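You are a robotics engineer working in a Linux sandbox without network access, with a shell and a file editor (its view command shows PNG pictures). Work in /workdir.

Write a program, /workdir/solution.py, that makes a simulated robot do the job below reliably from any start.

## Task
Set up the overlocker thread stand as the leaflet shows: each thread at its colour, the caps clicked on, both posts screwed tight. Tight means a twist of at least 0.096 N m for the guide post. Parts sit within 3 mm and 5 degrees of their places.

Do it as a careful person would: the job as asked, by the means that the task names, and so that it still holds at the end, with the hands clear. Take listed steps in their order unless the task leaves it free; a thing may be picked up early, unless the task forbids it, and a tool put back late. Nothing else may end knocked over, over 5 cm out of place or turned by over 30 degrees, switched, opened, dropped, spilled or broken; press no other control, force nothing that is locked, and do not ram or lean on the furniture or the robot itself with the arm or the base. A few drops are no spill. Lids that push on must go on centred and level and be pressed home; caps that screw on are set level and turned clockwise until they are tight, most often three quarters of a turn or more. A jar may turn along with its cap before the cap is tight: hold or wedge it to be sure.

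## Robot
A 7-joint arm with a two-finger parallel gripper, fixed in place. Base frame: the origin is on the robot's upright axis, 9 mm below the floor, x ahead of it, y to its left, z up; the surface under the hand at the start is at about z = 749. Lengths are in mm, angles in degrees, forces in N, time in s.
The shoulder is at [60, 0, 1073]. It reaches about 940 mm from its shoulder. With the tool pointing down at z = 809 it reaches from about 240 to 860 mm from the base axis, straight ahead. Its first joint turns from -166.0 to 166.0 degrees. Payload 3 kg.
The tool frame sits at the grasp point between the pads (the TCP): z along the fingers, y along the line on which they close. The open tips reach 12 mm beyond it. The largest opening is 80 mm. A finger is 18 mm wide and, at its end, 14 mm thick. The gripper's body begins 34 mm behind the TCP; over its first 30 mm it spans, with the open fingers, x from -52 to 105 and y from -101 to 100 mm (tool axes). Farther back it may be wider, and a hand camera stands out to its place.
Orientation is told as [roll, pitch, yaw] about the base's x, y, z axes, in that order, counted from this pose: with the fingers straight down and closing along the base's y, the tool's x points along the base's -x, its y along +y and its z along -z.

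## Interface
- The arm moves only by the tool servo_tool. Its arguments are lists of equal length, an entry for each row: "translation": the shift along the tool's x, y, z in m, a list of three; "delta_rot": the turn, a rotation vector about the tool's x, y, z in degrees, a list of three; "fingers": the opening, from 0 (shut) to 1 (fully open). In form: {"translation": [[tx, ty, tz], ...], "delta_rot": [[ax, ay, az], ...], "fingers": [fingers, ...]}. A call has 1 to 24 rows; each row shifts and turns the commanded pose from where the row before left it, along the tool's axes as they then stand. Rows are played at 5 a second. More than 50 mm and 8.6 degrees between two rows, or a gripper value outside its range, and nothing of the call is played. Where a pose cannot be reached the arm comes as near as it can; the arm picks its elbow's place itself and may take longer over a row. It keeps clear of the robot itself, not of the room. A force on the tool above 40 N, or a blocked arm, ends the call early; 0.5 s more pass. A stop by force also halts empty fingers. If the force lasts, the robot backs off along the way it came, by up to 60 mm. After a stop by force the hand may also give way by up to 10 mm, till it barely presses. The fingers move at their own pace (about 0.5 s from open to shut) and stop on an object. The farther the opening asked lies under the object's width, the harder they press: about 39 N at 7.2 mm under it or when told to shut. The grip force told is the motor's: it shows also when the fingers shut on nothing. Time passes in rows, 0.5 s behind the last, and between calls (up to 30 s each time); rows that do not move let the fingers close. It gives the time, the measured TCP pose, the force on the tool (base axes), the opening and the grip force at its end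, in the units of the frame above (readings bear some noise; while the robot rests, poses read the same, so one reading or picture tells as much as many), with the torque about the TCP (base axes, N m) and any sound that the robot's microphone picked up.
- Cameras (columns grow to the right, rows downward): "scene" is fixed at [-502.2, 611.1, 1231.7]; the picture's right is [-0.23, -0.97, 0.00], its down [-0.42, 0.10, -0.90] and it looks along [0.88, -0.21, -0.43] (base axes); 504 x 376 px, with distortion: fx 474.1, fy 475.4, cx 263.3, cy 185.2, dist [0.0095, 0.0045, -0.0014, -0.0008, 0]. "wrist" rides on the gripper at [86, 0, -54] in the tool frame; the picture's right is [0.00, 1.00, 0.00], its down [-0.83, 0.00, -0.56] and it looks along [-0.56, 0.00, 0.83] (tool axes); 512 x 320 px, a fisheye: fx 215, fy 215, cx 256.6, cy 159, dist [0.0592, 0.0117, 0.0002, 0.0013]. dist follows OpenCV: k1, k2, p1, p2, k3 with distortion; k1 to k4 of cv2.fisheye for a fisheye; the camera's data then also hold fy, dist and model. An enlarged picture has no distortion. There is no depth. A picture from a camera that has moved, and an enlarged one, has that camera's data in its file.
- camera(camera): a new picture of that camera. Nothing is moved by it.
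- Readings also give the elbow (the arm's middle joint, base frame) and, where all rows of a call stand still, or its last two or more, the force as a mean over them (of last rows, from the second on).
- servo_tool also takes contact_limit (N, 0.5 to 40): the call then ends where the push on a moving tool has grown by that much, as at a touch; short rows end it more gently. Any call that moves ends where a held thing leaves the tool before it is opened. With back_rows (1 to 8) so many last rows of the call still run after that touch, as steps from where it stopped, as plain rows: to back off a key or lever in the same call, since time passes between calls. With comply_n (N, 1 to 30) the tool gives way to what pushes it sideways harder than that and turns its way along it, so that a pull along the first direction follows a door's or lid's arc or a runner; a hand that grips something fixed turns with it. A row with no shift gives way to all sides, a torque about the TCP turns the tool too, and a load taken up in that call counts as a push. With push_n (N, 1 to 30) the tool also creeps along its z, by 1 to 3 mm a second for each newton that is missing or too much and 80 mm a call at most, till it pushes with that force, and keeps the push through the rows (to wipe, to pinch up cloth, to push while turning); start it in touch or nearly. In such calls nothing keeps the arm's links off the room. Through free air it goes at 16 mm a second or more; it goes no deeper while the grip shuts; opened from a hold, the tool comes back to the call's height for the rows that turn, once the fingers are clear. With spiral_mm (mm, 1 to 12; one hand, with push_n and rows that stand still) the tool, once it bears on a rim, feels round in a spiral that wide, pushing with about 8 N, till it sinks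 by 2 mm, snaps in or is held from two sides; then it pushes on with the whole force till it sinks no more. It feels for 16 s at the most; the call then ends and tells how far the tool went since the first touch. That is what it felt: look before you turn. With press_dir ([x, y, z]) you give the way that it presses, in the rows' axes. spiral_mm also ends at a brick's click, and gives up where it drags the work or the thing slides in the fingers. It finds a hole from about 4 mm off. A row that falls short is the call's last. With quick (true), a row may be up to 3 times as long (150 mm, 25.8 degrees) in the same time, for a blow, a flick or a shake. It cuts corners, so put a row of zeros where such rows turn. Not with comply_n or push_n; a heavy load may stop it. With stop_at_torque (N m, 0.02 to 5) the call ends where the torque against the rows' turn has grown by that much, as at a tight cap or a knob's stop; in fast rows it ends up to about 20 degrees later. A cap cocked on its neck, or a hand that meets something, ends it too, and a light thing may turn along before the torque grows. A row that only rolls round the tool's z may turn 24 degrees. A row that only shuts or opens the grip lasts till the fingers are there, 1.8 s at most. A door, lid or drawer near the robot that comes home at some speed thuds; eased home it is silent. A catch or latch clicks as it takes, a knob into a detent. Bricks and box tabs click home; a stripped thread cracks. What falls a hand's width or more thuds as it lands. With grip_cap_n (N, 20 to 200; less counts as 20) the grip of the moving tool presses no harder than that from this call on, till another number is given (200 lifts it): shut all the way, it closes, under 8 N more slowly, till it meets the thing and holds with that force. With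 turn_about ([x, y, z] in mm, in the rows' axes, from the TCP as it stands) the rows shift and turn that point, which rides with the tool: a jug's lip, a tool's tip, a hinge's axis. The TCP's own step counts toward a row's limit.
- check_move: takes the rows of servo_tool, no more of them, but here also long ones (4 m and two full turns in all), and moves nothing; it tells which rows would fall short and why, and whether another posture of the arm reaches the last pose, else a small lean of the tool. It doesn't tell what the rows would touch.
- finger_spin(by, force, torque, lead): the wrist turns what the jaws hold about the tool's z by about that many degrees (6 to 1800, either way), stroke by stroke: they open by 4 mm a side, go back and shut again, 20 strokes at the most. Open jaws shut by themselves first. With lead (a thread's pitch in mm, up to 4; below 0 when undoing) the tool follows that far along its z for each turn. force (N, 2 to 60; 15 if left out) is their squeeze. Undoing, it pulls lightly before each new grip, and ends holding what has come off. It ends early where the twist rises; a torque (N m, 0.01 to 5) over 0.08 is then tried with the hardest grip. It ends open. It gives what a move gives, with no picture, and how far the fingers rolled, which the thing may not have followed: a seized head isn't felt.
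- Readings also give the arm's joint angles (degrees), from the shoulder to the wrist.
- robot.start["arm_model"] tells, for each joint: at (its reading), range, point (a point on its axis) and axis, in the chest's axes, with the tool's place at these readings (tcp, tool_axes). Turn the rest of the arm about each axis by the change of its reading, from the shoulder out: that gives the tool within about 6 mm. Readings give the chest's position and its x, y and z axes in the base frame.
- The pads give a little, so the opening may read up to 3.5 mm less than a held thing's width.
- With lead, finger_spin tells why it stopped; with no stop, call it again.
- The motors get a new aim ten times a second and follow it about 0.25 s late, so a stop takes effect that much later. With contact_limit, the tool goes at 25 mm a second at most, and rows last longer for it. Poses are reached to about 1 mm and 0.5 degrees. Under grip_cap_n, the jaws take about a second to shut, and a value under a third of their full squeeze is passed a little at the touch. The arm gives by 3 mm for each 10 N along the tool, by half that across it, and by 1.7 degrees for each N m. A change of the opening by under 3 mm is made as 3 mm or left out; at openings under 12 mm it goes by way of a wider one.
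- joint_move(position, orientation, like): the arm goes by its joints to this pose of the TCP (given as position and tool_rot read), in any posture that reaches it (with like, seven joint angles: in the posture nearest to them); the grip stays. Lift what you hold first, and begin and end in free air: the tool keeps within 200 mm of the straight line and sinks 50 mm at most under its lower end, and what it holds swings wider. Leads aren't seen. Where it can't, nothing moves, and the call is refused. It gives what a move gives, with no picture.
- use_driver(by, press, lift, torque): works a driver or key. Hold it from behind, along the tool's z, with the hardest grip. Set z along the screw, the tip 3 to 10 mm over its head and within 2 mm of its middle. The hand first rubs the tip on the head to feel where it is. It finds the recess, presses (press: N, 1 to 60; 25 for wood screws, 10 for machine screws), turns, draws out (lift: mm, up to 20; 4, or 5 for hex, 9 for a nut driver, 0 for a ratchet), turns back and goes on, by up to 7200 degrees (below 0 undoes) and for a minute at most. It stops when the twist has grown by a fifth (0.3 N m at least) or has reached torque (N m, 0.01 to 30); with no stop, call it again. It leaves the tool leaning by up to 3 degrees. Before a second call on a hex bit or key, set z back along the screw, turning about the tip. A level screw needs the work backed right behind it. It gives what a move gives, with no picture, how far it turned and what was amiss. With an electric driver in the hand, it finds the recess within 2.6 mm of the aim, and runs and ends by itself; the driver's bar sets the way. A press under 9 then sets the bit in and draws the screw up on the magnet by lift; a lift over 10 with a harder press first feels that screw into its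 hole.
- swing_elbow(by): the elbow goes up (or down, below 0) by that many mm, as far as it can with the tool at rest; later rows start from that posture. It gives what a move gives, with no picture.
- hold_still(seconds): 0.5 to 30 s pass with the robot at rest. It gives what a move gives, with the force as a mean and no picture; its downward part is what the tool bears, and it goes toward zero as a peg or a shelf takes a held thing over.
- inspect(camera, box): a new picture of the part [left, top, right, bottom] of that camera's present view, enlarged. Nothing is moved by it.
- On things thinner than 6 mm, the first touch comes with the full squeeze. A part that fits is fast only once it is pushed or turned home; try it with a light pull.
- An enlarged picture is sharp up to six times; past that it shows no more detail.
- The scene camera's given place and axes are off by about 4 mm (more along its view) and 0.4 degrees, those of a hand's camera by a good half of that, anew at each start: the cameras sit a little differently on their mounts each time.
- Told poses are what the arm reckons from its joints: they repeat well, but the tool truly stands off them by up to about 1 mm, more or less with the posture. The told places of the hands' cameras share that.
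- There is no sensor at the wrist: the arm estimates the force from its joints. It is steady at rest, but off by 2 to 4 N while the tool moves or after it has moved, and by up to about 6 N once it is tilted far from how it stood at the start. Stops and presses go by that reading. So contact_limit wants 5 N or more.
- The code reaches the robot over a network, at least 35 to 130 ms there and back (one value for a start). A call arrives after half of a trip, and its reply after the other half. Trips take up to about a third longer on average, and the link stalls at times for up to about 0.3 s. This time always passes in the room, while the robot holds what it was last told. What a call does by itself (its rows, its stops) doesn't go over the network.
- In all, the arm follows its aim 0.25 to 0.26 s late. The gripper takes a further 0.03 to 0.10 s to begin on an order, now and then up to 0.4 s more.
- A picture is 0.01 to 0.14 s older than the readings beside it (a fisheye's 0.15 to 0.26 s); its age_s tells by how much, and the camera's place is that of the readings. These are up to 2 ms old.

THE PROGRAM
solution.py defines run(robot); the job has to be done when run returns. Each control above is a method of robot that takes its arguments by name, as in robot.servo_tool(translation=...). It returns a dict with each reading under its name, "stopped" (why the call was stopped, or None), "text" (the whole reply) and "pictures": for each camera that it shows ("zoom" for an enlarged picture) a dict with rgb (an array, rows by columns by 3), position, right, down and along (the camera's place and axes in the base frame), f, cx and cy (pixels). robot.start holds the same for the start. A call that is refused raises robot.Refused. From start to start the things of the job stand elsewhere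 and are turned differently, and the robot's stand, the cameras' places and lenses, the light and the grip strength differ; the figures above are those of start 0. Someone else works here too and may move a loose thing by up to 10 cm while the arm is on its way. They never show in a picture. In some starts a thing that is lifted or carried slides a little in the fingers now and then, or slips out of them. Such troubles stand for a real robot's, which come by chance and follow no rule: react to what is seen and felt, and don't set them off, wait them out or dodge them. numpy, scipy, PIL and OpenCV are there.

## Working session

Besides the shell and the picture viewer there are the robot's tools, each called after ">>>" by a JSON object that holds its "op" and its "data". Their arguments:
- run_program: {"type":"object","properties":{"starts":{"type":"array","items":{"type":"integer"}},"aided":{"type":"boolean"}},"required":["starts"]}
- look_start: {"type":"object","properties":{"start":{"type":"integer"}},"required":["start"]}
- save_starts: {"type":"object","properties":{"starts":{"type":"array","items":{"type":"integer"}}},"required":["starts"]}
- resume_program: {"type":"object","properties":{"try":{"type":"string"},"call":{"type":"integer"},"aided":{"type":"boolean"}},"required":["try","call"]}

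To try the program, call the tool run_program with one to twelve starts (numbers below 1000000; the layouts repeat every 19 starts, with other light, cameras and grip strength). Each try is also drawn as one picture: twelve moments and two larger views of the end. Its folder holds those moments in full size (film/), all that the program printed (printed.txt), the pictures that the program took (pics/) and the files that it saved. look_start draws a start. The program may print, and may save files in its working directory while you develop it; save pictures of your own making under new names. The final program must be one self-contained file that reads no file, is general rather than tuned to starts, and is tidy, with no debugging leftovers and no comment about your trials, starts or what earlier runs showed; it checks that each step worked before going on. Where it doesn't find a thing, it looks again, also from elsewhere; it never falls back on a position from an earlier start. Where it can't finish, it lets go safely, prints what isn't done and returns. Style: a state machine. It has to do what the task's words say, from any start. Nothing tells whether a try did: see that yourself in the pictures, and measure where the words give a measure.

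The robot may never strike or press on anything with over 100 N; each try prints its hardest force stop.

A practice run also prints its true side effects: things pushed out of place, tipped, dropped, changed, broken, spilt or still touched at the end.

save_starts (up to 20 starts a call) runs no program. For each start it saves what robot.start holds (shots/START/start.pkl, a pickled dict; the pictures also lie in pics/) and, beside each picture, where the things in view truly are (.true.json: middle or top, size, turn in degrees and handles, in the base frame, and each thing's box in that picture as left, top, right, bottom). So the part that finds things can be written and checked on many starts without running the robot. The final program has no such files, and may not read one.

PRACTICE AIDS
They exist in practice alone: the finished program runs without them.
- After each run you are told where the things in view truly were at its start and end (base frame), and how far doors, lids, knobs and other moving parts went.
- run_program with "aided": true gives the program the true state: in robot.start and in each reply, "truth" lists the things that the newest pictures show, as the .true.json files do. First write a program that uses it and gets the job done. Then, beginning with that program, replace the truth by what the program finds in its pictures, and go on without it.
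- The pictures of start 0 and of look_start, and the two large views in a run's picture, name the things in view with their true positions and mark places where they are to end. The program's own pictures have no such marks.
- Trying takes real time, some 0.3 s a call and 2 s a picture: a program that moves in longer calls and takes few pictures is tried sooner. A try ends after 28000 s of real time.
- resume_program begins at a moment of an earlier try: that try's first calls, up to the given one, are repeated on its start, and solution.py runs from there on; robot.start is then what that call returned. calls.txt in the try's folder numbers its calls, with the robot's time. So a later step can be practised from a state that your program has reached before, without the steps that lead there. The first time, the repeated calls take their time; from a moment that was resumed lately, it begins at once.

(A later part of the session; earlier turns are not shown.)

View /workdir/pics/m1.png

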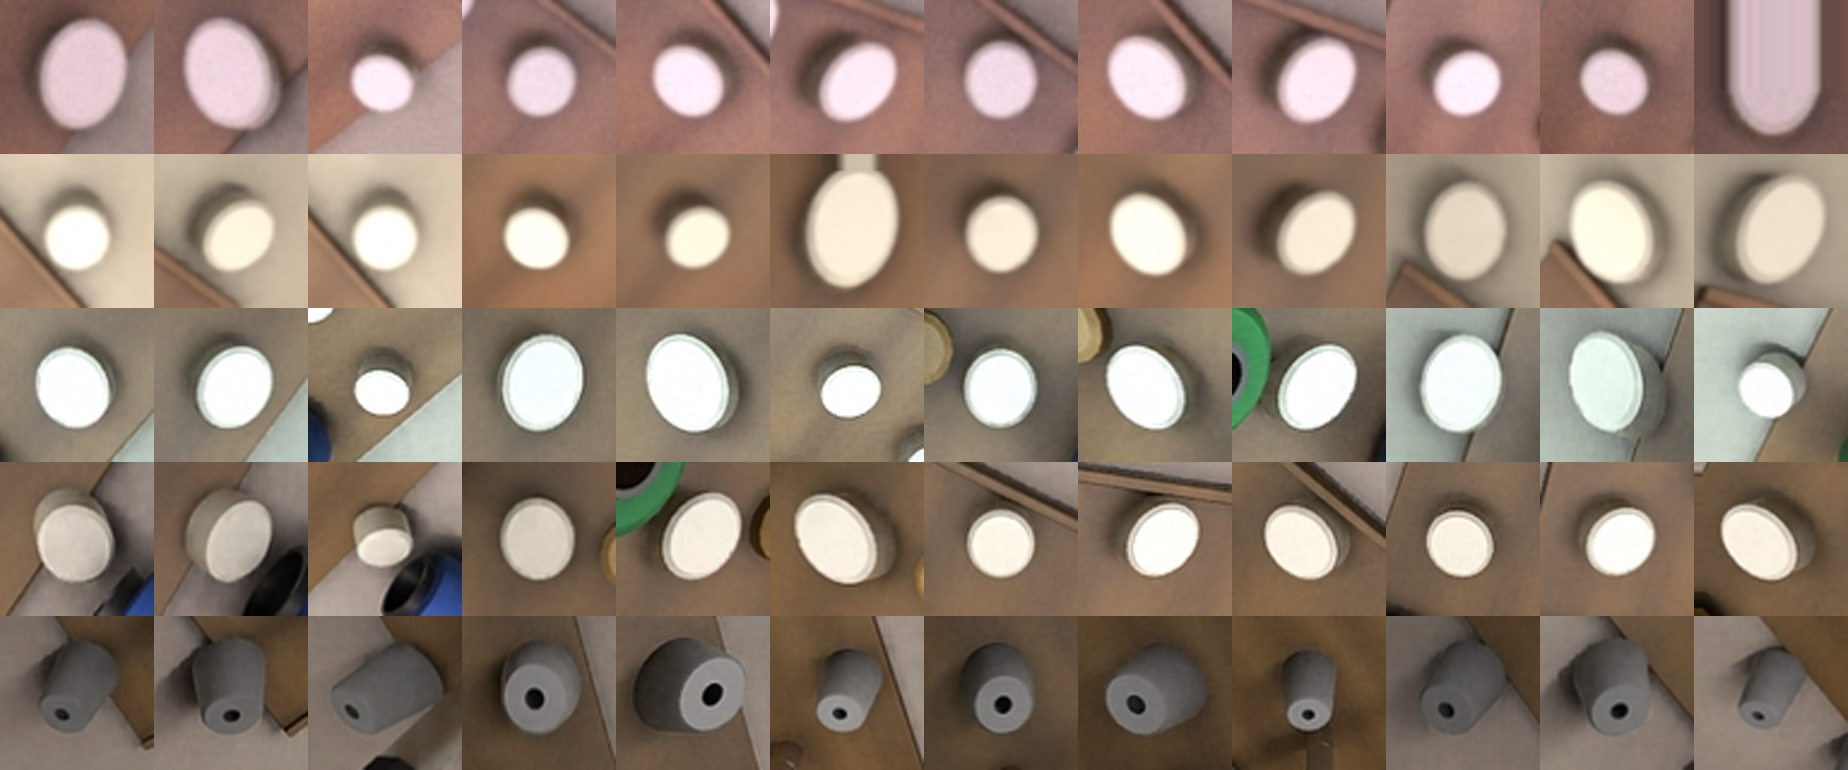

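```bash
cd /workdir && ls -la . src dev runs && wc -l src/*.py dev/*.py && cat src/a_geom.py src/b_parts.py
```

```text
.:
total 72
drwxr-xr-x  8 agent agent  4096 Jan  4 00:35 .
drwxr-xr-x 22 root  root   4096 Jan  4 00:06 ..
drwxr-xr-x  2 agent agent  4096 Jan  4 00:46 dev
-rw-r--r--  1 agent agent   750 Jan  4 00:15 mont.py
drwxr-xr-x  2 agent agent  4096 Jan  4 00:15 pics
drwxr-xr-x 17 agent agent  4096 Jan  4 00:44 runs
drwxr-xr-x 21 agent agent  4096 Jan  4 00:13 shots
-rw-r--r--  1 agent agent 32858 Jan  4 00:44 solution.py
drwxr-xr-x  2 agent agent  4096 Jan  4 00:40 src
drwxr-xr-x  3 agent agent  4096 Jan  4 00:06 start0

dev:
total 56
drwxr-xr-x 2 agent agent 4096 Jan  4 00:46 .
drwxr-xr-x 8 agent agent 4096 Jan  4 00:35 ..
-rw-r--r-- 1 agent agent 1751 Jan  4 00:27 ba0.py
-rw-r--r-- 1 agent agent 3512 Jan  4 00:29 base.py
-rw-r--r-- 1 agent agent 2409 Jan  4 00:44 collect.py
-rw-r--r-- 1 agent agent  994 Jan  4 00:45 lib.py
-rw-r--r-- 1 agent agent 1078 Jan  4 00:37 m1.py
-rw-r--r-- 1 agent agent 1516 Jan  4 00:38 m2.py
-rw-r--r-- 1 agent agent 3196 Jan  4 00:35 meas.py
-rw-r--r-- 1 agent agent  366 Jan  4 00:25 show.py
-rw-r--r-- 1 agent agent  646 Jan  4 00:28 t1.py
-rw-r--r-- 1 agent agent  197 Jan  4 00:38 t2.py
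-rw-r--r-- 1 agent agent 1054 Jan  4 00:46 t3.py
-rw-r--r-- 1 agent agent  288 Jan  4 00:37 x_foot.npy

runs:
total 68
drwxr-xr-x 17 agent agent 4096 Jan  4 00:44 .
drwxr-xr-x  8 agent agent 4096 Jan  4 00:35 ..
drwxr-xr-x  4 agent agent 4096 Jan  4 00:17 002_start0
drwxr-xr-x  4 agent agent 4096 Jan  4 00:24 003_start0
drwxr-xr-x  4 agent agent 4096 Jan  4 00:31 004_start0
drwxr-xr-x  4 agent agent 4096 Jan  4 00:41 005_start6
drwxr-xr-x  4 agent agent 4096 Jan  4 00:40 005_start9
drwxr-xr-x  4 agent agent 4096 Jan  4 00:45 006_start0
drwxr-xr-x  4 agent agent 4096 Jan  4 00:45 006_start1
drwxr-xr-x  4 agent agent 4096 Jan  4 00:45 006_start10
drwxr-xr-x  4 agent agent 4096 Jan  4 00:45 006_start11
drwxr-xr-x  4 agent agent 4096 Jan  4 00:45 006_start13
drwxr-xr-x  4 agent agent 4096 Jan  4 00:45 006_start15
drwxr-xr-x  4 agent agent 4096 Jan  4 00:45 006_start3
drwxr-xr-x  4 agent agent 4096 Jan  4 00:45 006_start5
drwxr-xr-x  4 agent agent 4096 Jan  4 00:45 006_start8
drwxr-xr-x  4 agent agent 4096 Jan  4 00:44 006_start9

src:
total 52
drwxr-xr-x 2 agent agent  4096 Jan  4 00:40 .
drwxr-xr-x 8 agent agent  4096 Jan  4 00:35 ..
-rw-r--r-- 1 agent agent  5772 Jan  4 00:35 a_geom.py
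-rw-r--r-- 1 agent agent  2598 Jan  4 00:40 b_parts.py
-rw-r--r-- 1 agent agent 12031 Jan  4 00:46 c_vision.py
-rw-r--r-- 1 agent agent 11349 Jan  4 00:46 d_search.py
-rw-r--r-- 1 agent agent  7604 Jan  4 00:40 e_arm.py
  167 src/a_geom.py
   57 src/b_parts.py
  254 src/c_vision.py
  252 src/d_search.py
  155 src/e_arm.py
   31 dev/ba0.py
   55 dev/base.py
   45 dev/collect.py
   18 dev/lib.py
   20 dev/m1.py
   17 dev/m2.py
   55 dev/meas.py
    8 dev/show.py
   12 dev/t1.py
    3 dev/t2.py
   17 dev/t3.py
 1166 total
"""Sets up an overlocker thread stand: centring cones, threads, caps, posts, guide bar.

Parts are found by fitting their outlines to enlarged pictures of the wrist camera.
Poses are 4 x 4 matrices in the base frame; lengths are in mm, angles in degrees.
"""
import itertools

import cv2
import numpy as np
from scipy.optimize import least_squares
from scipy.spatial.transform import Rotation

# ---------------------------------------------------------------- geometry

EX, EY, EZ = np.eye(3)
norm = np.linalg.norm
inv = np.linalg.inv


def unit(v):
    return v / np.maximum(norm(v, axis=-1, keepdims=True), 1e-9)


def rot(vector):
    return Rotation.from_rotvec(np.asarray(vector, float), degrees=True).as_matrix()


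def rotvec(matrix):
    return Rotation.from_matrix(matrix[:3, :3]).as_rotvec(degrees=True)


def frame(axes=None, origin=(0, 0, 0)):
    pose = np.eye(4)
    if axes is not None:
        pose[:3, :3] = axes[:3, :3]
    pose[:3, 3] = origin
    return pose


def shift(vector):
    return frame(None, vector)


def turn(vector):
    return frame(rot(vector))


def apply(pose, points):
    return np.asarray(points, float) @ pose[:3, :3].T + pose[:3, 3]


def angle(a, b):
    return np.degrees(np.arccos(np.clip(unit(a) @ unit(b), -1, 1)))


def bearing(v):
    return np.degrees(np.arctan2(v[1], v[0]))


def heading(degrees):
    a = np.radians(degrees)
    return np.stack([np.cos(a), np.sin(a), np.zeros_like(a)], -1)


def swing(a, b):
    """The smallest rotation that takes direction a to direction b."""
    axis = np.cross(a, b)
    return rot(unit(axis if norm(axis) > 1e-9 else EX) * angle(a, b))


def blend(a, b, t):
    axes = a[:3, :3] @ rot(t * rotvec(inv(a) @ b))
    return frame(axes, (1 - t) * a[:3, 3] + t * b[:3, 3])


def box_distance(points, boxes):
    """Signed distances from points (..., 3) to boxes (n, 2, 3), as (..., n)."""
    out = np.abs(points[..., None, :] - boxes.mean(1)) - (boxes[:, 1] - boxes[:, 0]) / 2
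    return norm(np.maximum(out, 0), axis=-1) + np.minimum(out.max(-1), 0)


# ---------------------------------------------------------------- shapes


class Lathe:
    """A solid of revolution about z from (radius, height) pairs; one pair makes a flat ring."""

    def __init__(self, profile, at=(0, 0), rings=None, count=32):
        self.r, self.z = np.array(profile, float).T
        self.at = np.array([at[0], at[1], 0.0])
        self.rings = range(len(profile)) if rings is None else rings
        self.count = count

    def edges(self, eye):
        eye = eye - self.at
        round_ = heading(bearing(eye) + (np.arange(self.count) + 0.5) * 360 / self.count)
        for i in self.rings:
            yield self.at + self.r[i] * round_ + self.z[i] * EZ, round_[:, [1, 0, 2]] * [-1, 1, 0]
        for r, z, dr, dz in zip(self.r, self.z, np.diff(self.r), np.diff(self.z)):
            if dz < 5:
                continue
            cos = (r + dr / dz * (eye[2] - z)) / max(norm(eye[:2]), 1e-6)
            t = np.linspace(0.08, 0.92, int(np.clip(round(dz / 3), 3, 16)))[:, None]
            for side in (-1, 1) if abs(cos) < 1 else ():
                out = heading(bearing(eye) + side * np.degrees(np.arccos(cos)))
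                yield (self.at + (r + t * dr) * out + (z + t * dz) * EZ,
                       np.tile(unit(dr * out + dz * EZ), (len(t), 1)))

    def holds(self, points, grow):
        z = points[..., 2]
        radius = np.hypot(points[..., 0] - self.at[0], points[..., 1] - self.at[1])
        return ((z > self.z[0] - grow) & (z < self.z[-1] + grow)
                & (radius < np.interp(z, self.z, self.r) + grow))

    def skin(self):
        for z in np.linspace(self.z[0], self.z[-1], int(np.ptp(self.z) / 4) + 2):
            r = np.interp(z, self.z, self.r)
            yield self.at + z * EZ + r * heading(np.linspace(0, 360, int(r) + 3, endpoint=False))


class Block:
    """A box between two corners."""

    def __init__(self, low, high, drawn=True):
        self.box = np.array([low, high], float)
        self.drawn = drawn

    def lines(self, spacing):
        for axis, a, b in itertools.product(range(3), (0, 1), (0, 1)):
            low, high = self.box[:, axis]
            count = int((high - low) / spacing) + 3
            points = np.empty((count, 3))
            points[:, axis] = low + (high - low) * (np.arange(count) + 0.5) / count
            points[:, axis - 1], points[:, axis - 2] = self.box[a, axis - 1], self.box[b, axis - 2]
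            yield points, np.tile(np.eye(3)[axis], (count, 1))

    def edges(self, eye):
        return self.lines(9) if self.drawn else ()

    def holds(self, points, grow):
        return ((points > self.box[0] - grow) & (points < self.box[1] + grow)).all(-1)

    def skin(self):
        return (points for points, _ in self.lines(5))


class Shape:
    """A rigid thing made of solids."""

    RAY = np.array([0.6, 1.2, 2, 3, 4.5, 6.5, 9, 12, 16, 21, 27, 35, 45, 60, 80, 110, 150])

    def __init__(self, *solids):
        self.solids = solids
        self.skin = np.vstack([points for solid in solids for points in solid.skin()])
        self.height = self.skin[:, 2].max()
        self.middle = self.height / 2 * EZ
        self.reach = norm(self.skin - self.middle, axis=1).max()

    def outline(self, eye):
        """Points and tangents of the edges seen from eye, all in the thing's own frame."""
        edges = [edge for solid in self.solids for edge in solid.edges(eye)]
        points, tangents = (np.vstack(column) for column in zip(*edges))
        rays = points[:, None] + self.RAY[:, None] * unit(eye - points)[:, None]
        seen = np.ones(len(points), bool)
        for solid in self.solids:
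            seen &= ~solid.holds(rays, -0.03).any(1)
        return points[seen], tangents[seen]


# ---------------------------------------------------------------- the kit

COLOURS = ("yellow", "green", "red", "blue")
SPINDLE_X = 66.0 * (np.arange(4) - 1.5)
STUD_X = (-66.0, 66.0)
DOT_Y, STUD_Y = -42.0, 51.0
PLATE, SPINDLE, STUD, POST_SHOULDER = 18.0, 112.0, 12.0, 180.0

# The foot's frame lies on top of its plate, in the middle of the row of spindles.
FOOT = Shape(
    *[Lathe([(8.7, 0)], (x, DOT_Y), count=24) for x in SPINDLE_X],
    *[Lathe([(2.92, 0), (2.92, 110), (1.5, SPINDLE)], (x, 0), [2], 8) for x in SPINDLE_X],
    *[Lathe([(2.94, 0), (2.94, 11), (2, STUD)], (x, STUD_Y), [0, 2], 10) for x in STUD_X],
    Block((-138, -57, -PLATE), (138, 67, -0.1), drawn=False))
CENTRING = Shape(Lathe([(15.4, 0), (10.95, 36)]), Lathe([(3.35, 36)], count=12))
THREAD = Shape(
    Lathe([(23.5, 5), (26.9, 10.5), (21.2, 83.4), (17.95, 88.1)], rings=[0, 1, 3]),
    Lathe([(19, 0), (19, 5)], rings=[0], count=16),
    Lathe([(9.9, 88.1), (9.8, 95)], count=24), Lathe([(7.57, 95)], count=16))
CAP = Shape(Lathe([(13.93, 0), (13.93, 17), (11.95, 19)]))
POST = Shape(
    Lathe([(7.93, 0), (7.93, 50), (7.93, 145.3)], rings=[0], count=16),
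    Lathe([(8.5, 145.3), (8.5, POST_SHOULDER)], count=16),
    Lathe([(2.93, POST_SHOULDER), (2.93, 190.5), (1.5, 192)], rings=[2], count=8))
BAR = Shape(
    Block((-108, -9, 0), (108, 9, 11)),
    *[Lathe([(3.55, 11)], (x, 0), count=16) for x in STUD_X],
    *[Lathe([(7.26, 4), (7.26, 7.2)], (x, -STUD_Y), count=16) for x in SPINDLE_X],
    *[Lathe([(3.75, 7.2)], (x, -STUD_Y), count=8) for x in SPINDLE_X],
    *[Block((x - 1, -44, 4.5), (x + 1, -9, 6.5), drawn=False) for x in SPINDLE_X])

# ---------------------------------------------------------------- the hand

DOWN = np.diag([-1.0, 1.0, -1.0])
MOUNT = frame(np.array([[0, 1, 0], [-0.82667, 0, -0.56269], [-0.56269, 0, 0.82667]]).T,
              (85.2, 0.4, -54.2))
WIDE = 80.0
HAND_BODY = [
    ((-20, -103, -105), (20, 103, -36)), ((-31, -40, -105), (31, 40, -85)),
    ((-53, -47, -99), (-30, 47, -55)), ((20, -7, -102), (55, 7, -76)),
    ((55, -7, -90), (80, 7, -62)), ((72, -14, -84), (110, 14, -45)),
    ((-46, -46, -210), (46, 46, -100)), ((0, -85, -145), (85, 0, -98)),
    ((-10, 40, -125), (10, 112, -80))]


def finger_boxes(gap):
    half = gap / 2
    one = np.array([((-9, half, -9), (9, half + 14, 9.5)),
                    ((-10, half + 8, -18), (10, half + 21, -7)),
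                    ((-11, half + 13, -38), (11, half + 27, -16))])
    return np.vstack([one, np.sort(one * [1, -1, 1], axis=1)])


def hand_boxes(gap):
    return np.vstack([finger_boxes(gap), HAND_BODY])
```

```bash
cd /workdir && cat src/c_vision.py
```

```text
# ---------------------------------------------------------------- pictures


class View:
    """A picture of the wrist camera, with the pose and opening of the hand that took it."""

    def __init__(self, picture, gap, mount):
        self.rgb = np.asarray(picture["rgb"])
        self.f = picture["f"]
        self.centre = np.array([picture["cx"], picture["cy"]])
        self.fisheye = picture["dist"] if picture.get("model") == "fisheye" else None
        axes = np.array([picture["right"], picture["down"], picture["along"]]).T
        self.tool = frame(rot(rotvec(axes)), picture["position"]) @ inv(MOUNT)
        self.gap = gap
        self.cache = {}
        self.remount(mount)

    def remount(self, mount):
        self.camera = self.tool @ mount
        self.eye = self.camera[:3, 3]
        self.cache.pop("open", None)

    def bend(self, theta):
        return theta * np.polyval([*self.fisheye[::-1], 1], theta ** 2)

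    def project(self, points):
        local = (points - self.eye) @ self.camera[:3, :3]
        if self.fisheye is None:
            return self.centre + self.f * local[..., :2] / np.maximum(local[..., 2:], 1)
        theta = np.arctan2(norm(local[..., :2], axis=-1, keepdims=True), local[..., 2:])
        return self.centre + self.f * self.bend(theta) * unit(local[..., :2])

    def rays(self, pixels):
        flat = (pixels - self.centre) / self.f
        radius = norm(flat, axis=-1, keepdims=True)
        theta = np.arctan(radius)
        if self.fisheye is not None:
            table = np.linspace(0, 1.6, 200)
            theta = np.interp(radius, self.bend(table), table)
        local = np.concatenate([unit(flat) * np.sin(theta), np.cos(theta)], -1)
        return local @ self.camera[:3, :3].T

    def ground(self, pixels, height):
        """Where the rays through pixels meet a level plane."""
        rays = self.rays(pixels)
        return self.eye + rays * (height - self.eye[2]) / np.minimum(rays[..., 2:], -0.05)

    def scale(self, point):
        """Pixels per mm at a point."""
        if self.fisheye is not None:
            return self.f / norm(point - self.eye)
        return self.f / max((point - self.eye) @ self.camera[:3, 2], 30)

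    def pick(self, image, pixels):
        """Nearest values of an image of this view's size; zero outside it."""
        x, y = np.moveaxis(np.rint(pixels).astype(int), -1, 0)
        inside = (x >= 0) & (y >= 0) & (x < image.shape[1]) & (y < image.shape[0])
        values = image[y * inside, x * inside]
        return values * inside.reshape(inside.shape + (1,) * (image.ndim - 2))

    def open_mask(self):
        """The pixels that the hand does not hide."""
        if "open" not in self.cache:
            mask = np.zeros(self.rgb.shape[:2], np.uint8)
            mask[3:-3, 3:-3] = 1
            for low, high in hand_boxes(self.gap)[:7]:
                corners = apply(self.tool, list(itertools.product(*zip(low - 1, high + 1))))
                hull = cv2.convexHull(self.project(corners).astype(np.int32))
                cv2.fillConvexPoly(mask, hull, 0)
            self.cache["open"] = mask > 0
        return self.cache["open"]

    def shows(self, points):
        return self.pick(self.open_mask(), self.project(points))

    def gradients(self, blur):
        if blur not in self.cache:
            smooth = cv2.GaussianBlur(self.rgb.astype(np.float32), (0, 0), blur)
            self.cache[blur] = [cv2.Scharr(smooth, -1, dx, 1 - dx, scale=np.hypot(blur, 1) / 32)
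                                for dx in (1, 0)]
        return self.cache[blur]

    def tint(self):
        """Log ratios red/green and green/blue, less the colour cast of the pale surfaces."""
        if "tint" not in self.cache:
            smooth = cv2.GaussianBlur(self.rgb.astype(np.float32), (0, 0), 0.8)
            tint = -np.diff(np.log(smooth + 10), axis=2)
            pale = (norm(tint, axis=2) < 0.3) & (smooth.min(2) > 70) & (smooth.min(2) < 245)
            self.cache["tint"] = tint - (np.median(tint[pale], 0) if pale.sum() > 500 else 0)
        return self.cache["tint"]

    def colour_mask(self, colour, gain=1.0):
        u, v = np.moveaxis(gain * self.tint(), 2, 0)
        if colour == "yellow":
            return (v - u > 0.4) & (v > 0.5) & (u > -0.25)
        if colour == "green":
            return (u < -0.3) & (v > -0.05)
        if colour == "red":
            return (u - v > 0.5) & (u > 0.55)
        return (v < -0.25) & (u < 0.1) & (u + v < -0.45)

    def blobs(self, colour, height, gains=(1.0, 3.0)):
        """Strong or pale patches of a colour as (place on a level plane, apparent width in mm)."""
        for gain in gains:
            mask = (self.colour_mask(colour, gain) & self.open_mask()).astype(np.uint8)
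            _, _, stats, centres = cv2.connectedComponentsWithStats(mask)
            for area, centre in zip(stats[1:, cv2.CC_STAT_AREA], centres[1:]):
                if area >= 20:
                    place = self.ground(centre, height)
                    yield place, 2 * np.sqrt(area / np.pi) / self.scale(place)


def hidden(points, eye, others):
    """Which points lie behind any of the (shape, pose) pairs, as seen from eye."""
    result = np.zeros(len(points), bool)
    for shape, pose in others:
        local, origin = apply(inv(pose), points), apply(inv(pose), eye)
        way = unit(origin - local)
        nearest = ((shape.middle - local) * way).sum(1)
        miss = norm(local + nearest[:, None] * way - shape.middle, axis=1)
        near = (miss < shape.reach + 1) & (nearest > -shape.reach) & ~result
        if near.any():
            along = np.maximum(nearest[near, None] + np.arange(-shape.reach, shape.reach, 5), 6)
            rays = local[near, None] + along[..., None] * way[near, None]
            result[near] = np.any([s.holds(rays, 0.7).any(1) for s in shape.solids], 0)
    return result


def visible_outline(shape, pose, view, others=()):
    points, tangents = shape.outline(apply(inv(pose), view.eye))
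    points, tangents = apply(pose, points), tangents @ pose[:3, :3].T
    seen = view.shows(points)
    seen[seen] = ~hidden(points[seen], view.eye, others)
    return points[seen], tangents[seen], seen.mean()


def match_edges(view, points, tangents, reach):
    """Normals, offsets to the best edge within reach (pixels) and that edge's weight."""
    pixels = view.project(points)
    normals = unit(view.project(points + 0.1 * tangents) - pixels)[:, ::-1] * [1, -1]
    step = max(0.5, reach / 10)
    offsets = step * np.arange(-np.ceil(reach / step) - 1, np.ceil(reach / step) + 2)
    grid = (pixels[:, None] + offsets[:, None] * normals[:, None]).astype(np.float32)
    gx, gy = (cv2.remap(g, grid, None, cv2.INTER_CUBIC)
              for g in view.gradients(1.0 if step < 1.5 else 2.0))
    nx, ny = normals.T[:, :, None, None]
    across, along = norm(gx * nx + gy * ny, axis=2), norm(gx * ny - gy * nx, axis=2)
    before, peak, after = across[:, :-2], across[:, 1:-1], across[:, 2:]
    strength = np.clip((peak - 1.5 * along[:, 1:-1] - 1) / 4, 0, 1)
    strength *= (peak >= before) & (peak > after)
    merit = strength * peak ** 0.25 * np.exp(-(offsets[1:-1] / reach) ** 2)
    best = np.arange(len(points)), merit.argmax(1)
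    fine = 0.5 * (before - after)[best] / np.minimum((before + after - 2 * peak)[best], -1e-6)
    return normals, offsets[1:-1][best[1]] + step * np.clip(fine, -1, 1), strength[best]


def motion_rows(view, points, normals, pivot):
    """How far points move along their normals for each shift and turn of the pivot frame."""
    arms = points - pivot[:3, 3]
    moves = [*pivot[:3, :3].T, *(np.radians(np.cross(axis, arms)) for axis in pivot[:3, :3].T)]
    pixels = view.project(points)
    return np.stack([((view.project(points + 0.01 * move) - pixels) * normals).sum(1) * 100
                     for move in moves], 1)


def edge_terms(shape, pose, view, outline, reach):
    """Weighted edge misfits of an outline given in the thing's frame, within reach mm."""
    points, tangents = apply(pose, outline[0]), outline[1] @ pose[:3, :3].T
    pixels = max(reach * view.scale(apply(pose, shape.middle)), 1.5)
    normals, misfit, strength = match_edges(view, points, tangents, pixels)
    spread = pixels / 3
    return points, normals, misfit, np.sqrt(strength / (spread ** 2 + misfit ** 2))


def own_outlines(shape, pose, views, others):
    for view in views:
        points, tangents, _ = visible_outline(shape, pose, view, others)
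        if len(points) > 5:
            yield view, (apply(inv(pose), points), tangents @ pose[:3, :3])


LOOSE = (10, 10, 4, 15, 15, 15)
LEVEL = (10, 10, 4, 0.01, 0.01, 15)
COARSE = (4, 3, 2, 1.2, 0.7)
FINE = (1.5, 0.9, 0.6)


def fit(shape, pose, views, reaches=COARSE, slack=LOOSE, others=(), pivot=None):
    """Moves a shape onto the pictures' edges; slack is its freedom along and about pivot."""
    pivot = shift(apply(pose, shape.middle)) if pivot is None else pivot
    start, moved, stiffness = inv(pivot) @ pose, np.zeros(6), 2 / np.array(slack)
    for reach in reaches:
        outlines = list(own_outlines(shape, pose, views, others))
        for _ in range(3):
            rows, sides = [np.diag(stiffness)], [-stiffness * moved]
            for view, outline in outlines:
                points, normals, misfit, weight = edge_terms(shape, pose, view, outline, reach)
                centre = pivot @ shift(moved[:3])
                rows.append(motion_rows(view, points, normals, centre) * weight[:, None])
                sides.append(misfit * weight)
            moved += np.linalg.lstsq(np.vstack(rows), np.concatenate(sides), rcond=None)[0]
            pose = pivot @ frame(rot(moved[3:]), moved[:3]) @ start
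    return pose


def support(shape, pose, views, others=(), least=0.25):
    """The share of a shape's visible outline that lies on edges; 0 if too little is in view."""
    hits = []
    for view in views:
        points, tangents, share = visible_outline(shape, pose, view, others)
        if share >= least:
            reach = max(0.45 * view.scale(apply(pose, shape.middle)), 1.0)
            hits.append(np.minimum(2 * match_edges(view, points, tangents, reach)[2], 1))
    return float(np.concatenate(hits).mean()) if hits else 0.0


def calibrate(mount, foot, views):
    """The camera mount and foot pose that best agree with the foot as fitted in each view."""
    marks = np.array([(x, y, z) for x in (-99, 99) for y, z in ((-42, 0), (51, 0), (0, 80))])
    seen = [(view.tool, apply(inv(view.camera) @ pose, marks)) for view, pose in views]

    def poses(x):
        return mount @ frame(rot(x[3:6]), x[:3]), foot @ frame(rot(x[9:]), x[6:9])

    def misfit(x):
        camera, stand = poses(x)
        gaps = [apply(tool @ camera, local) - apply(stand, marks) for tool, local in seen]
        return np.concatenate([np.ravel(gaps), 0.03 * x[:3], 0.3 * x[3:6]])

    result = least_squares(misfit, np.zeros(12), loss="soft_l1", f_scale=0.3)
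    return (*poses(result.x), float(np.median(np.abs(result.fun[:-6]))))


def colour_rows(view, height):
    """Level frames of rows of small patches in the kit's colour order, x from yellow to blue."""
    spots = [[place for place, width in view.blobs(colour, height) if 5 < width < 26]
             for colour in COLOURS]
    found = []
    for i, j in itertools.combinations(range(4), 2):
        for a, b in itertools.product(spots[i], spots[j]):
            pitch = (b - a) / (j - i)
            if abs(norm(pitch) - 66) > 7:
                continue
            count = sum(any(norm(a + (k - i) * pitch - c) < 7 for c in spots[k]) for k in range(4))
            middle = a + (1.5 - i) * pitch
            found.append((count + 0.1 * (j - i), frame(rot(bearing(pitch) * EZ), middle),
                          66 / norm(pitch)))
    rows = []
    for count, row, stretch in sorted(found, key=lambda item: -item[0]):
        if all(norm(row[:3, 3] - other[:3, 3]) > 15 for _, other, _ in rows):
            rows.append((int(count), row, stretch))
    return rows
```

```bash
cd /workdir && cat src/d_search.py
```

```text
def edge_maps(view, spread):
    """For eight directions, how much of an edge facing that way lies within spread pixels."""
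    if ("edges", spread) not in view.cache:
        gx, gy = view.gradients(1.0)
        xx, xy, yy = (gx * gx).sum(2), (gx * gy).sum(2), (gy * gy).sum(2)
        disc = cv2.getStructuringElement(cv2.MORPH_ELLIPSE, (2 * spread - 1,) * 2)
        maps = []
        for x, y, _ in heading(22.5 * np.arange(8)).astype(np.float32):
            across = np.maximum(xx * x * x + 2 * xy * x * y + yy * y * y, 0)
            along = np.maximum(xx + yy - across, 0)
            edge = np.maximum(np.sqrt(across) - 1.2 * np.sqrt(along) - 1, 0)
            edge /= cv2.dilate(edge, np.ones((5, 5))) + 2.5
            maps.append(cv2.GaussianBlur(cv2.dilate(edge, disc), (0, 0), 0.5 * spread))
        maps = np.array(maps)
        view.cache["edges", spread] = (maps - 0.6 * maps.mean(0)) * view.open_mask()
    return view.cache["edges", spread]


def sweep(view, points, tangents, offsets, tolerance):
    """Edge scores of an outline for each of the offsets by which it may be shifted."""
    spread = int(np.clip(round(tolerance * view.scale(points.mean(0))), 1, 6))
    maps = edge_maps(view, spread)
    along = view.project(points + 0.1 * tangents) - view.project(points)
    facing = np.rint(bearing(along.T) / 22.5 + 4).astype(int) % 8
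    pixels = np.rint(view.project(offsets[:, None] + points)).astype(int)
    x = np.clip(pixels[..., 0], 0, maps.shape[2] - 1)
    y = np.clip(pixels[..., 1], 0, maps.shape[1] - 1)
    return maps[facing, y, x].mean(1)


def grid(half, step, first=EX, second=EY):
    ticks = step * np.arange(-int(half / step), int(half / step) + 1)
    return (ticks[:, None, None] * first + ticks[:, None] * second).reshape(-1, 3)


def score_offsets(shape, pose, views, offsets, tolerance, others=()):
    total, count = np.zeros(len(offsets)), 0
    for view in views:
        points, tangents, share = visible_outline(shape, pose, view, others)
        if len(points) > 8:
            every = slice(None, None, max(1, len(points) // 50))
            total += share * sweep(view, points[every], tangents[every], offsets, tolerance)
        count += max(share, 0.5)
    return total / count


def snap(shape, poses, views, offsets, tolerance, others=()):
    """The poses, each at its best offset, best first."""
    found = []
    for pose in poses:
        scores = score_offsets(shape, pose, views, offsets, tolerance, others)
        found.append((scores.max(), shift(offsets[scores.argmax()]) @ pose))
    return [pose for _, pose in sorted(found, key=lambda item: -item[0])]


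def about_middle(shape, pose, vector):
    middle = apply(pose, shape.middle)
    return shift(middle) @ turn(vector) @ shift(-middle) @ pose


def resting(shape, place, tip, towards):
    """The pose of a shape that rests at a place with its z tipped towards a bearing."""
    axes = rot(towards * EZ) @ rot(tip * EY)
    origin = place - axes @ shape.middle * [1, 1, 0] - (shape.skin @ axes[2]).min() * EZ
    return frame(axes, origin)


def best_views(shape, pose, views, others, count=3):
    def worth(view):
        middle = apply(pose, shape.middle)
        if not view.shows(apply(pose, shape.skin[::7])).any():
            return 0
        share = visible_outline(shape, pose, view, others)[2]
        return share ** 2 * view.f / norm(middle - view.eye) * (share > 0.25)

    ranked = sorted(((worth(view), view) for view in views), key=lambda item: -item[0])
    return [view for value, view in ranked[:count] if value > 0]


def patch(view, pose, radius, height):
    """Median brightness and tint on a ring about a thing's axis."""
    pixels = view.project(apply(pose, radius * heading(np.arange(0, 360, 30)) + height * EZ))
    pixels = pixels[view.pick(view.open_mask(), pixels)]
    if not len(pixels):
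        return np.nan, np.full(2, np.nan)
    return (np.median(view.pick(view.rgb, pixels).mean(1)),
            np.median(view.pick(view.tint(), pixels), 0))


class Kind:
    """A sort of round part: how it rests, and how to tell it from other things."""

    name, shape, count = "", None, 4
    lying = 90.0
    leans = (13, 23)
    sure = 0.6

    def looks_right(self, pose, view):
        raise NotImplementedError

    def rests(self, place, fallen):
        if not fallen:
            return [resting(self.shape, place, 0, 0)]
        step = 30 if self.shape.reach < 30 else 15 if self.shape.reach < 60 else 6
        return [resting(self.shape, place, 180, 0)] + [
            resting(self.shape, place, self.lying, a) for a in range(0, 360, step)]

    def variants(self, pose):
        """Poses near a rough one from which to start a fit."""
        if abs(pose[2, 2]) < 0.7:
            turns = [a * 50 / self.shape.reach * EZ for a in (-6, -3, 3, 6)]
        else:
            turns = [a * heading(b) for a in self.leans for b in np.arange(0, 360, 600 / a)]
            pose = about_middle(self.shape, pose,
                                rotvec(swing(pose[:3, 2], np.sign(pose[2, 2]) * EZ)))
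        return [pose] + [about_middle(self.shape, pose, vector) for vector in turns]

    def guesses(self, view, table, tiles, fallen):
        """Rough poses in one picture as (score, pose)."""
        offsets = grid(TILE / 2, 2.0)
        side = int(np.sqrt(len(offsets)))
        for place in tiles:
            for pose in self.rests(place + 3 * EZ, fallen):
                if not view.shows(apply(pose, self.shape.middle) + offsets[::9]).any():
                    continue
                points, tangents = self.shape.outline(apply(inv(pose), view.eye))
                every = slice(None, None, max(1, len(points) // 40))
                scores = sweep(view, apply(pose, points[every]), tangents[every] @ pose[:3, :3].T,
                               offsets, 2.0)
                tops = cv2.dilate(scores.reshape(side, side), np.ones((15, 15))).ravel()
                for k in np.flatnonzero((scores >= tops) & (scores > 0.17)):
                    yield scores[k], shift(offsets[k]) @ pose

    def settle(self, rough, views, others, spread=6):
        """The best fit near a rough pose as (support, pose)."""
        views = best_views(self.shape, rough, views, others)
        if not views:
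            return 0.0, rough
        offsets = np.vstack([grid(spread, 1.5) + z * EZ for z in (-3, 0, 3)])
        starts = snap(self.shape, [rough] + self.variants(rough), views, offsets, 1.5, others)
        fits = [fit(self.shape, pose, views, COARSE[1:], others=others) for pose in starts[:3]]
        score, pose = max(((support(self.shape, pose, views, others), pose) for pose in fits),
                          key=lambda item: item[0])
        return score * (np.mean([self.looks_right(pose, view) for view in views]) >= 0.5), pose


TILE = 72.0


class Centring(Kind):
    name, shape, lying = "centring cone", CENTRING, 97.0

    def looks_right(self, pose, view):
        brightness, tint = patch(view, pose, 7.5, 34)
        if pose[2, 2] > 0.7 and patch(view, pose, 1.5, 36)[0] > 0.8 * brightness:
            return False
        return not (norm(tint) > 0.35 or brightness < 40)


class Cap(Kind):
    name, shape = "cap", CAP

    def looks_right(self, pose, view):
        brightness, tint = patch(view, pose, 7, 19 if pose[2, 2] > 0.7 else 10)
        return not (norm(tint) > 0.25 or brightness < 0.8 * patch(view, pose, 26, 10)[0])


class Thread(Kind):
    shape, count, lying, leans, sure = THREAD, 1, 94.4, (8,), 0.5

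    def __init__(self, colour):
        self.colour = colour
        self.name = f"{colour} thread"

    def looks_right(self, pose, view):
        body = apply(pose, 0.8 * (self.shape.skin - self.shape.middle) + self.shape.middle)
        body = body[view.shows(body)]
        return view.pick(view.colour_mask(self.colour, 1.3), view.project(body)).sum() > 0.4 * len(body)

    def guesses(self, view, table, tiles, fallen):
        for place, width in view.blobs(self.colour, table + 40, (1.0,)):
            if width > 25 and norm((tiles - place)[:, :2], axis=1).min() < TILE:
                place[2] = table + 2
                offsets = grid(min(width / 2 + 6, 70), 3.0)
                for pose in self.rests(place, False) + self.rests(place, True)[1:]:
                    scores = score_offsets(self.shape, pose, [view], offsets, 3.0)
                    pose = shift(offsets[scores.argmax()]) @ pose
                    if scores.max() > 0.15 and self.looks_right(pose, view):
                        yield scores.max(), pose


class Post(Kind):
    name, shape, count, leans = "guide post", POST, 2, ()

    def looks_right(self, pose, view):
        grip, shaft = patch(view, pose, 3, 160)[0], patch(view, pose, 3, 90)[0]
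        return not (grip > 90 or grip > shaft)


class Bar(Kind):
    name, shape, count = "guide bar", BAR, 1

    def looks_right(self, pose, view):
        return True

    def variants(self, pose):
        return [about_middle(self.shape, pose, a * EZ) for a in (-3, -1.5, 1.5, 3)]

    def guesses(self, view, table, tiles, fallen):
        for height in (table + 6, table + 13, table + 20):
            for count, row, _ in colour_rows(view, height):
                pose = row @ shift((0, STUD_Y, -6))
                offsets = grid(4, 2.0)
                scores = score_offsets(self.shape, pose, [view], offsets, 2.0)
                yield scores.max(), shift(offsets[scores.argmax()]) @ pose


def detect(kind, views, table, tiles, others, wanted, fallen=False):
    """Up to wanted poses of a kind on the given tiles of the table, apart from known things."""
    guesses = [guess for view in views for guess in kind.guesses(view, table, tiles, fallen)]
    if not guesses:
        return []
    scores = np.array([score for score, _ in guesses])
    marks = np.array([apply(pose, kind.shape.middle) for _, pose in guesses])
    axes = np.array([pose[:3, 2] for _, pose in guesses])
    backed = [np.sort(np.append(scores[(norm(marks - mark, axis=1) < 9) & (axes @ axis > 0.99)],
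                                0.15))[-2:].sum() for mark, axis in zip(marks, axes)]
    found, tried = [], []
    for k in np.argsort(-scores - backed):
        known = others + [(kind.shape, pose) for _, pose in found]
        if len(tried) >= 2 * wanted + 4 or sum(score > 0.75 for score, _ in found) >= wanted:
            break
        if overlaps(kind.shape, guesses[k][1], known) or any(
                norm(marks[k] - marks[j]) < 12 and axes[k] @ axes[j] > 0.9 for j in tried):
            continue
        tried.append(k)
        score, pose = kind.settle(guesses[k][1], views, known)
        if DEBUG: print('    ',kind.name,marks[k].round(),round(scores[k],2),round(backed[k],2),round(score,2))
        low = apply(pose, kind.shape.skin)[:, 2].min() - table
        if score > kind.sure and -4 < low < 24 and not overlaps(kind.shape, pose, known):
            found.append((score, pose))
    return sorted(found, key=lambda item: -item[0])[:wanted]


def overlaps(shape, pose, others):
    """Whether a shape would share its space with one of the (shape, pose) pairs."""
    core = apply(pose, shape.middle + 0.6 * (shape.skin - shape.middle))
    return any(np.any([solid.holds(apply(inv(at), core), 0) for solid in other.solids], 0).mean() > 0.1
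               for other, at in others)
DEBUG=False
```

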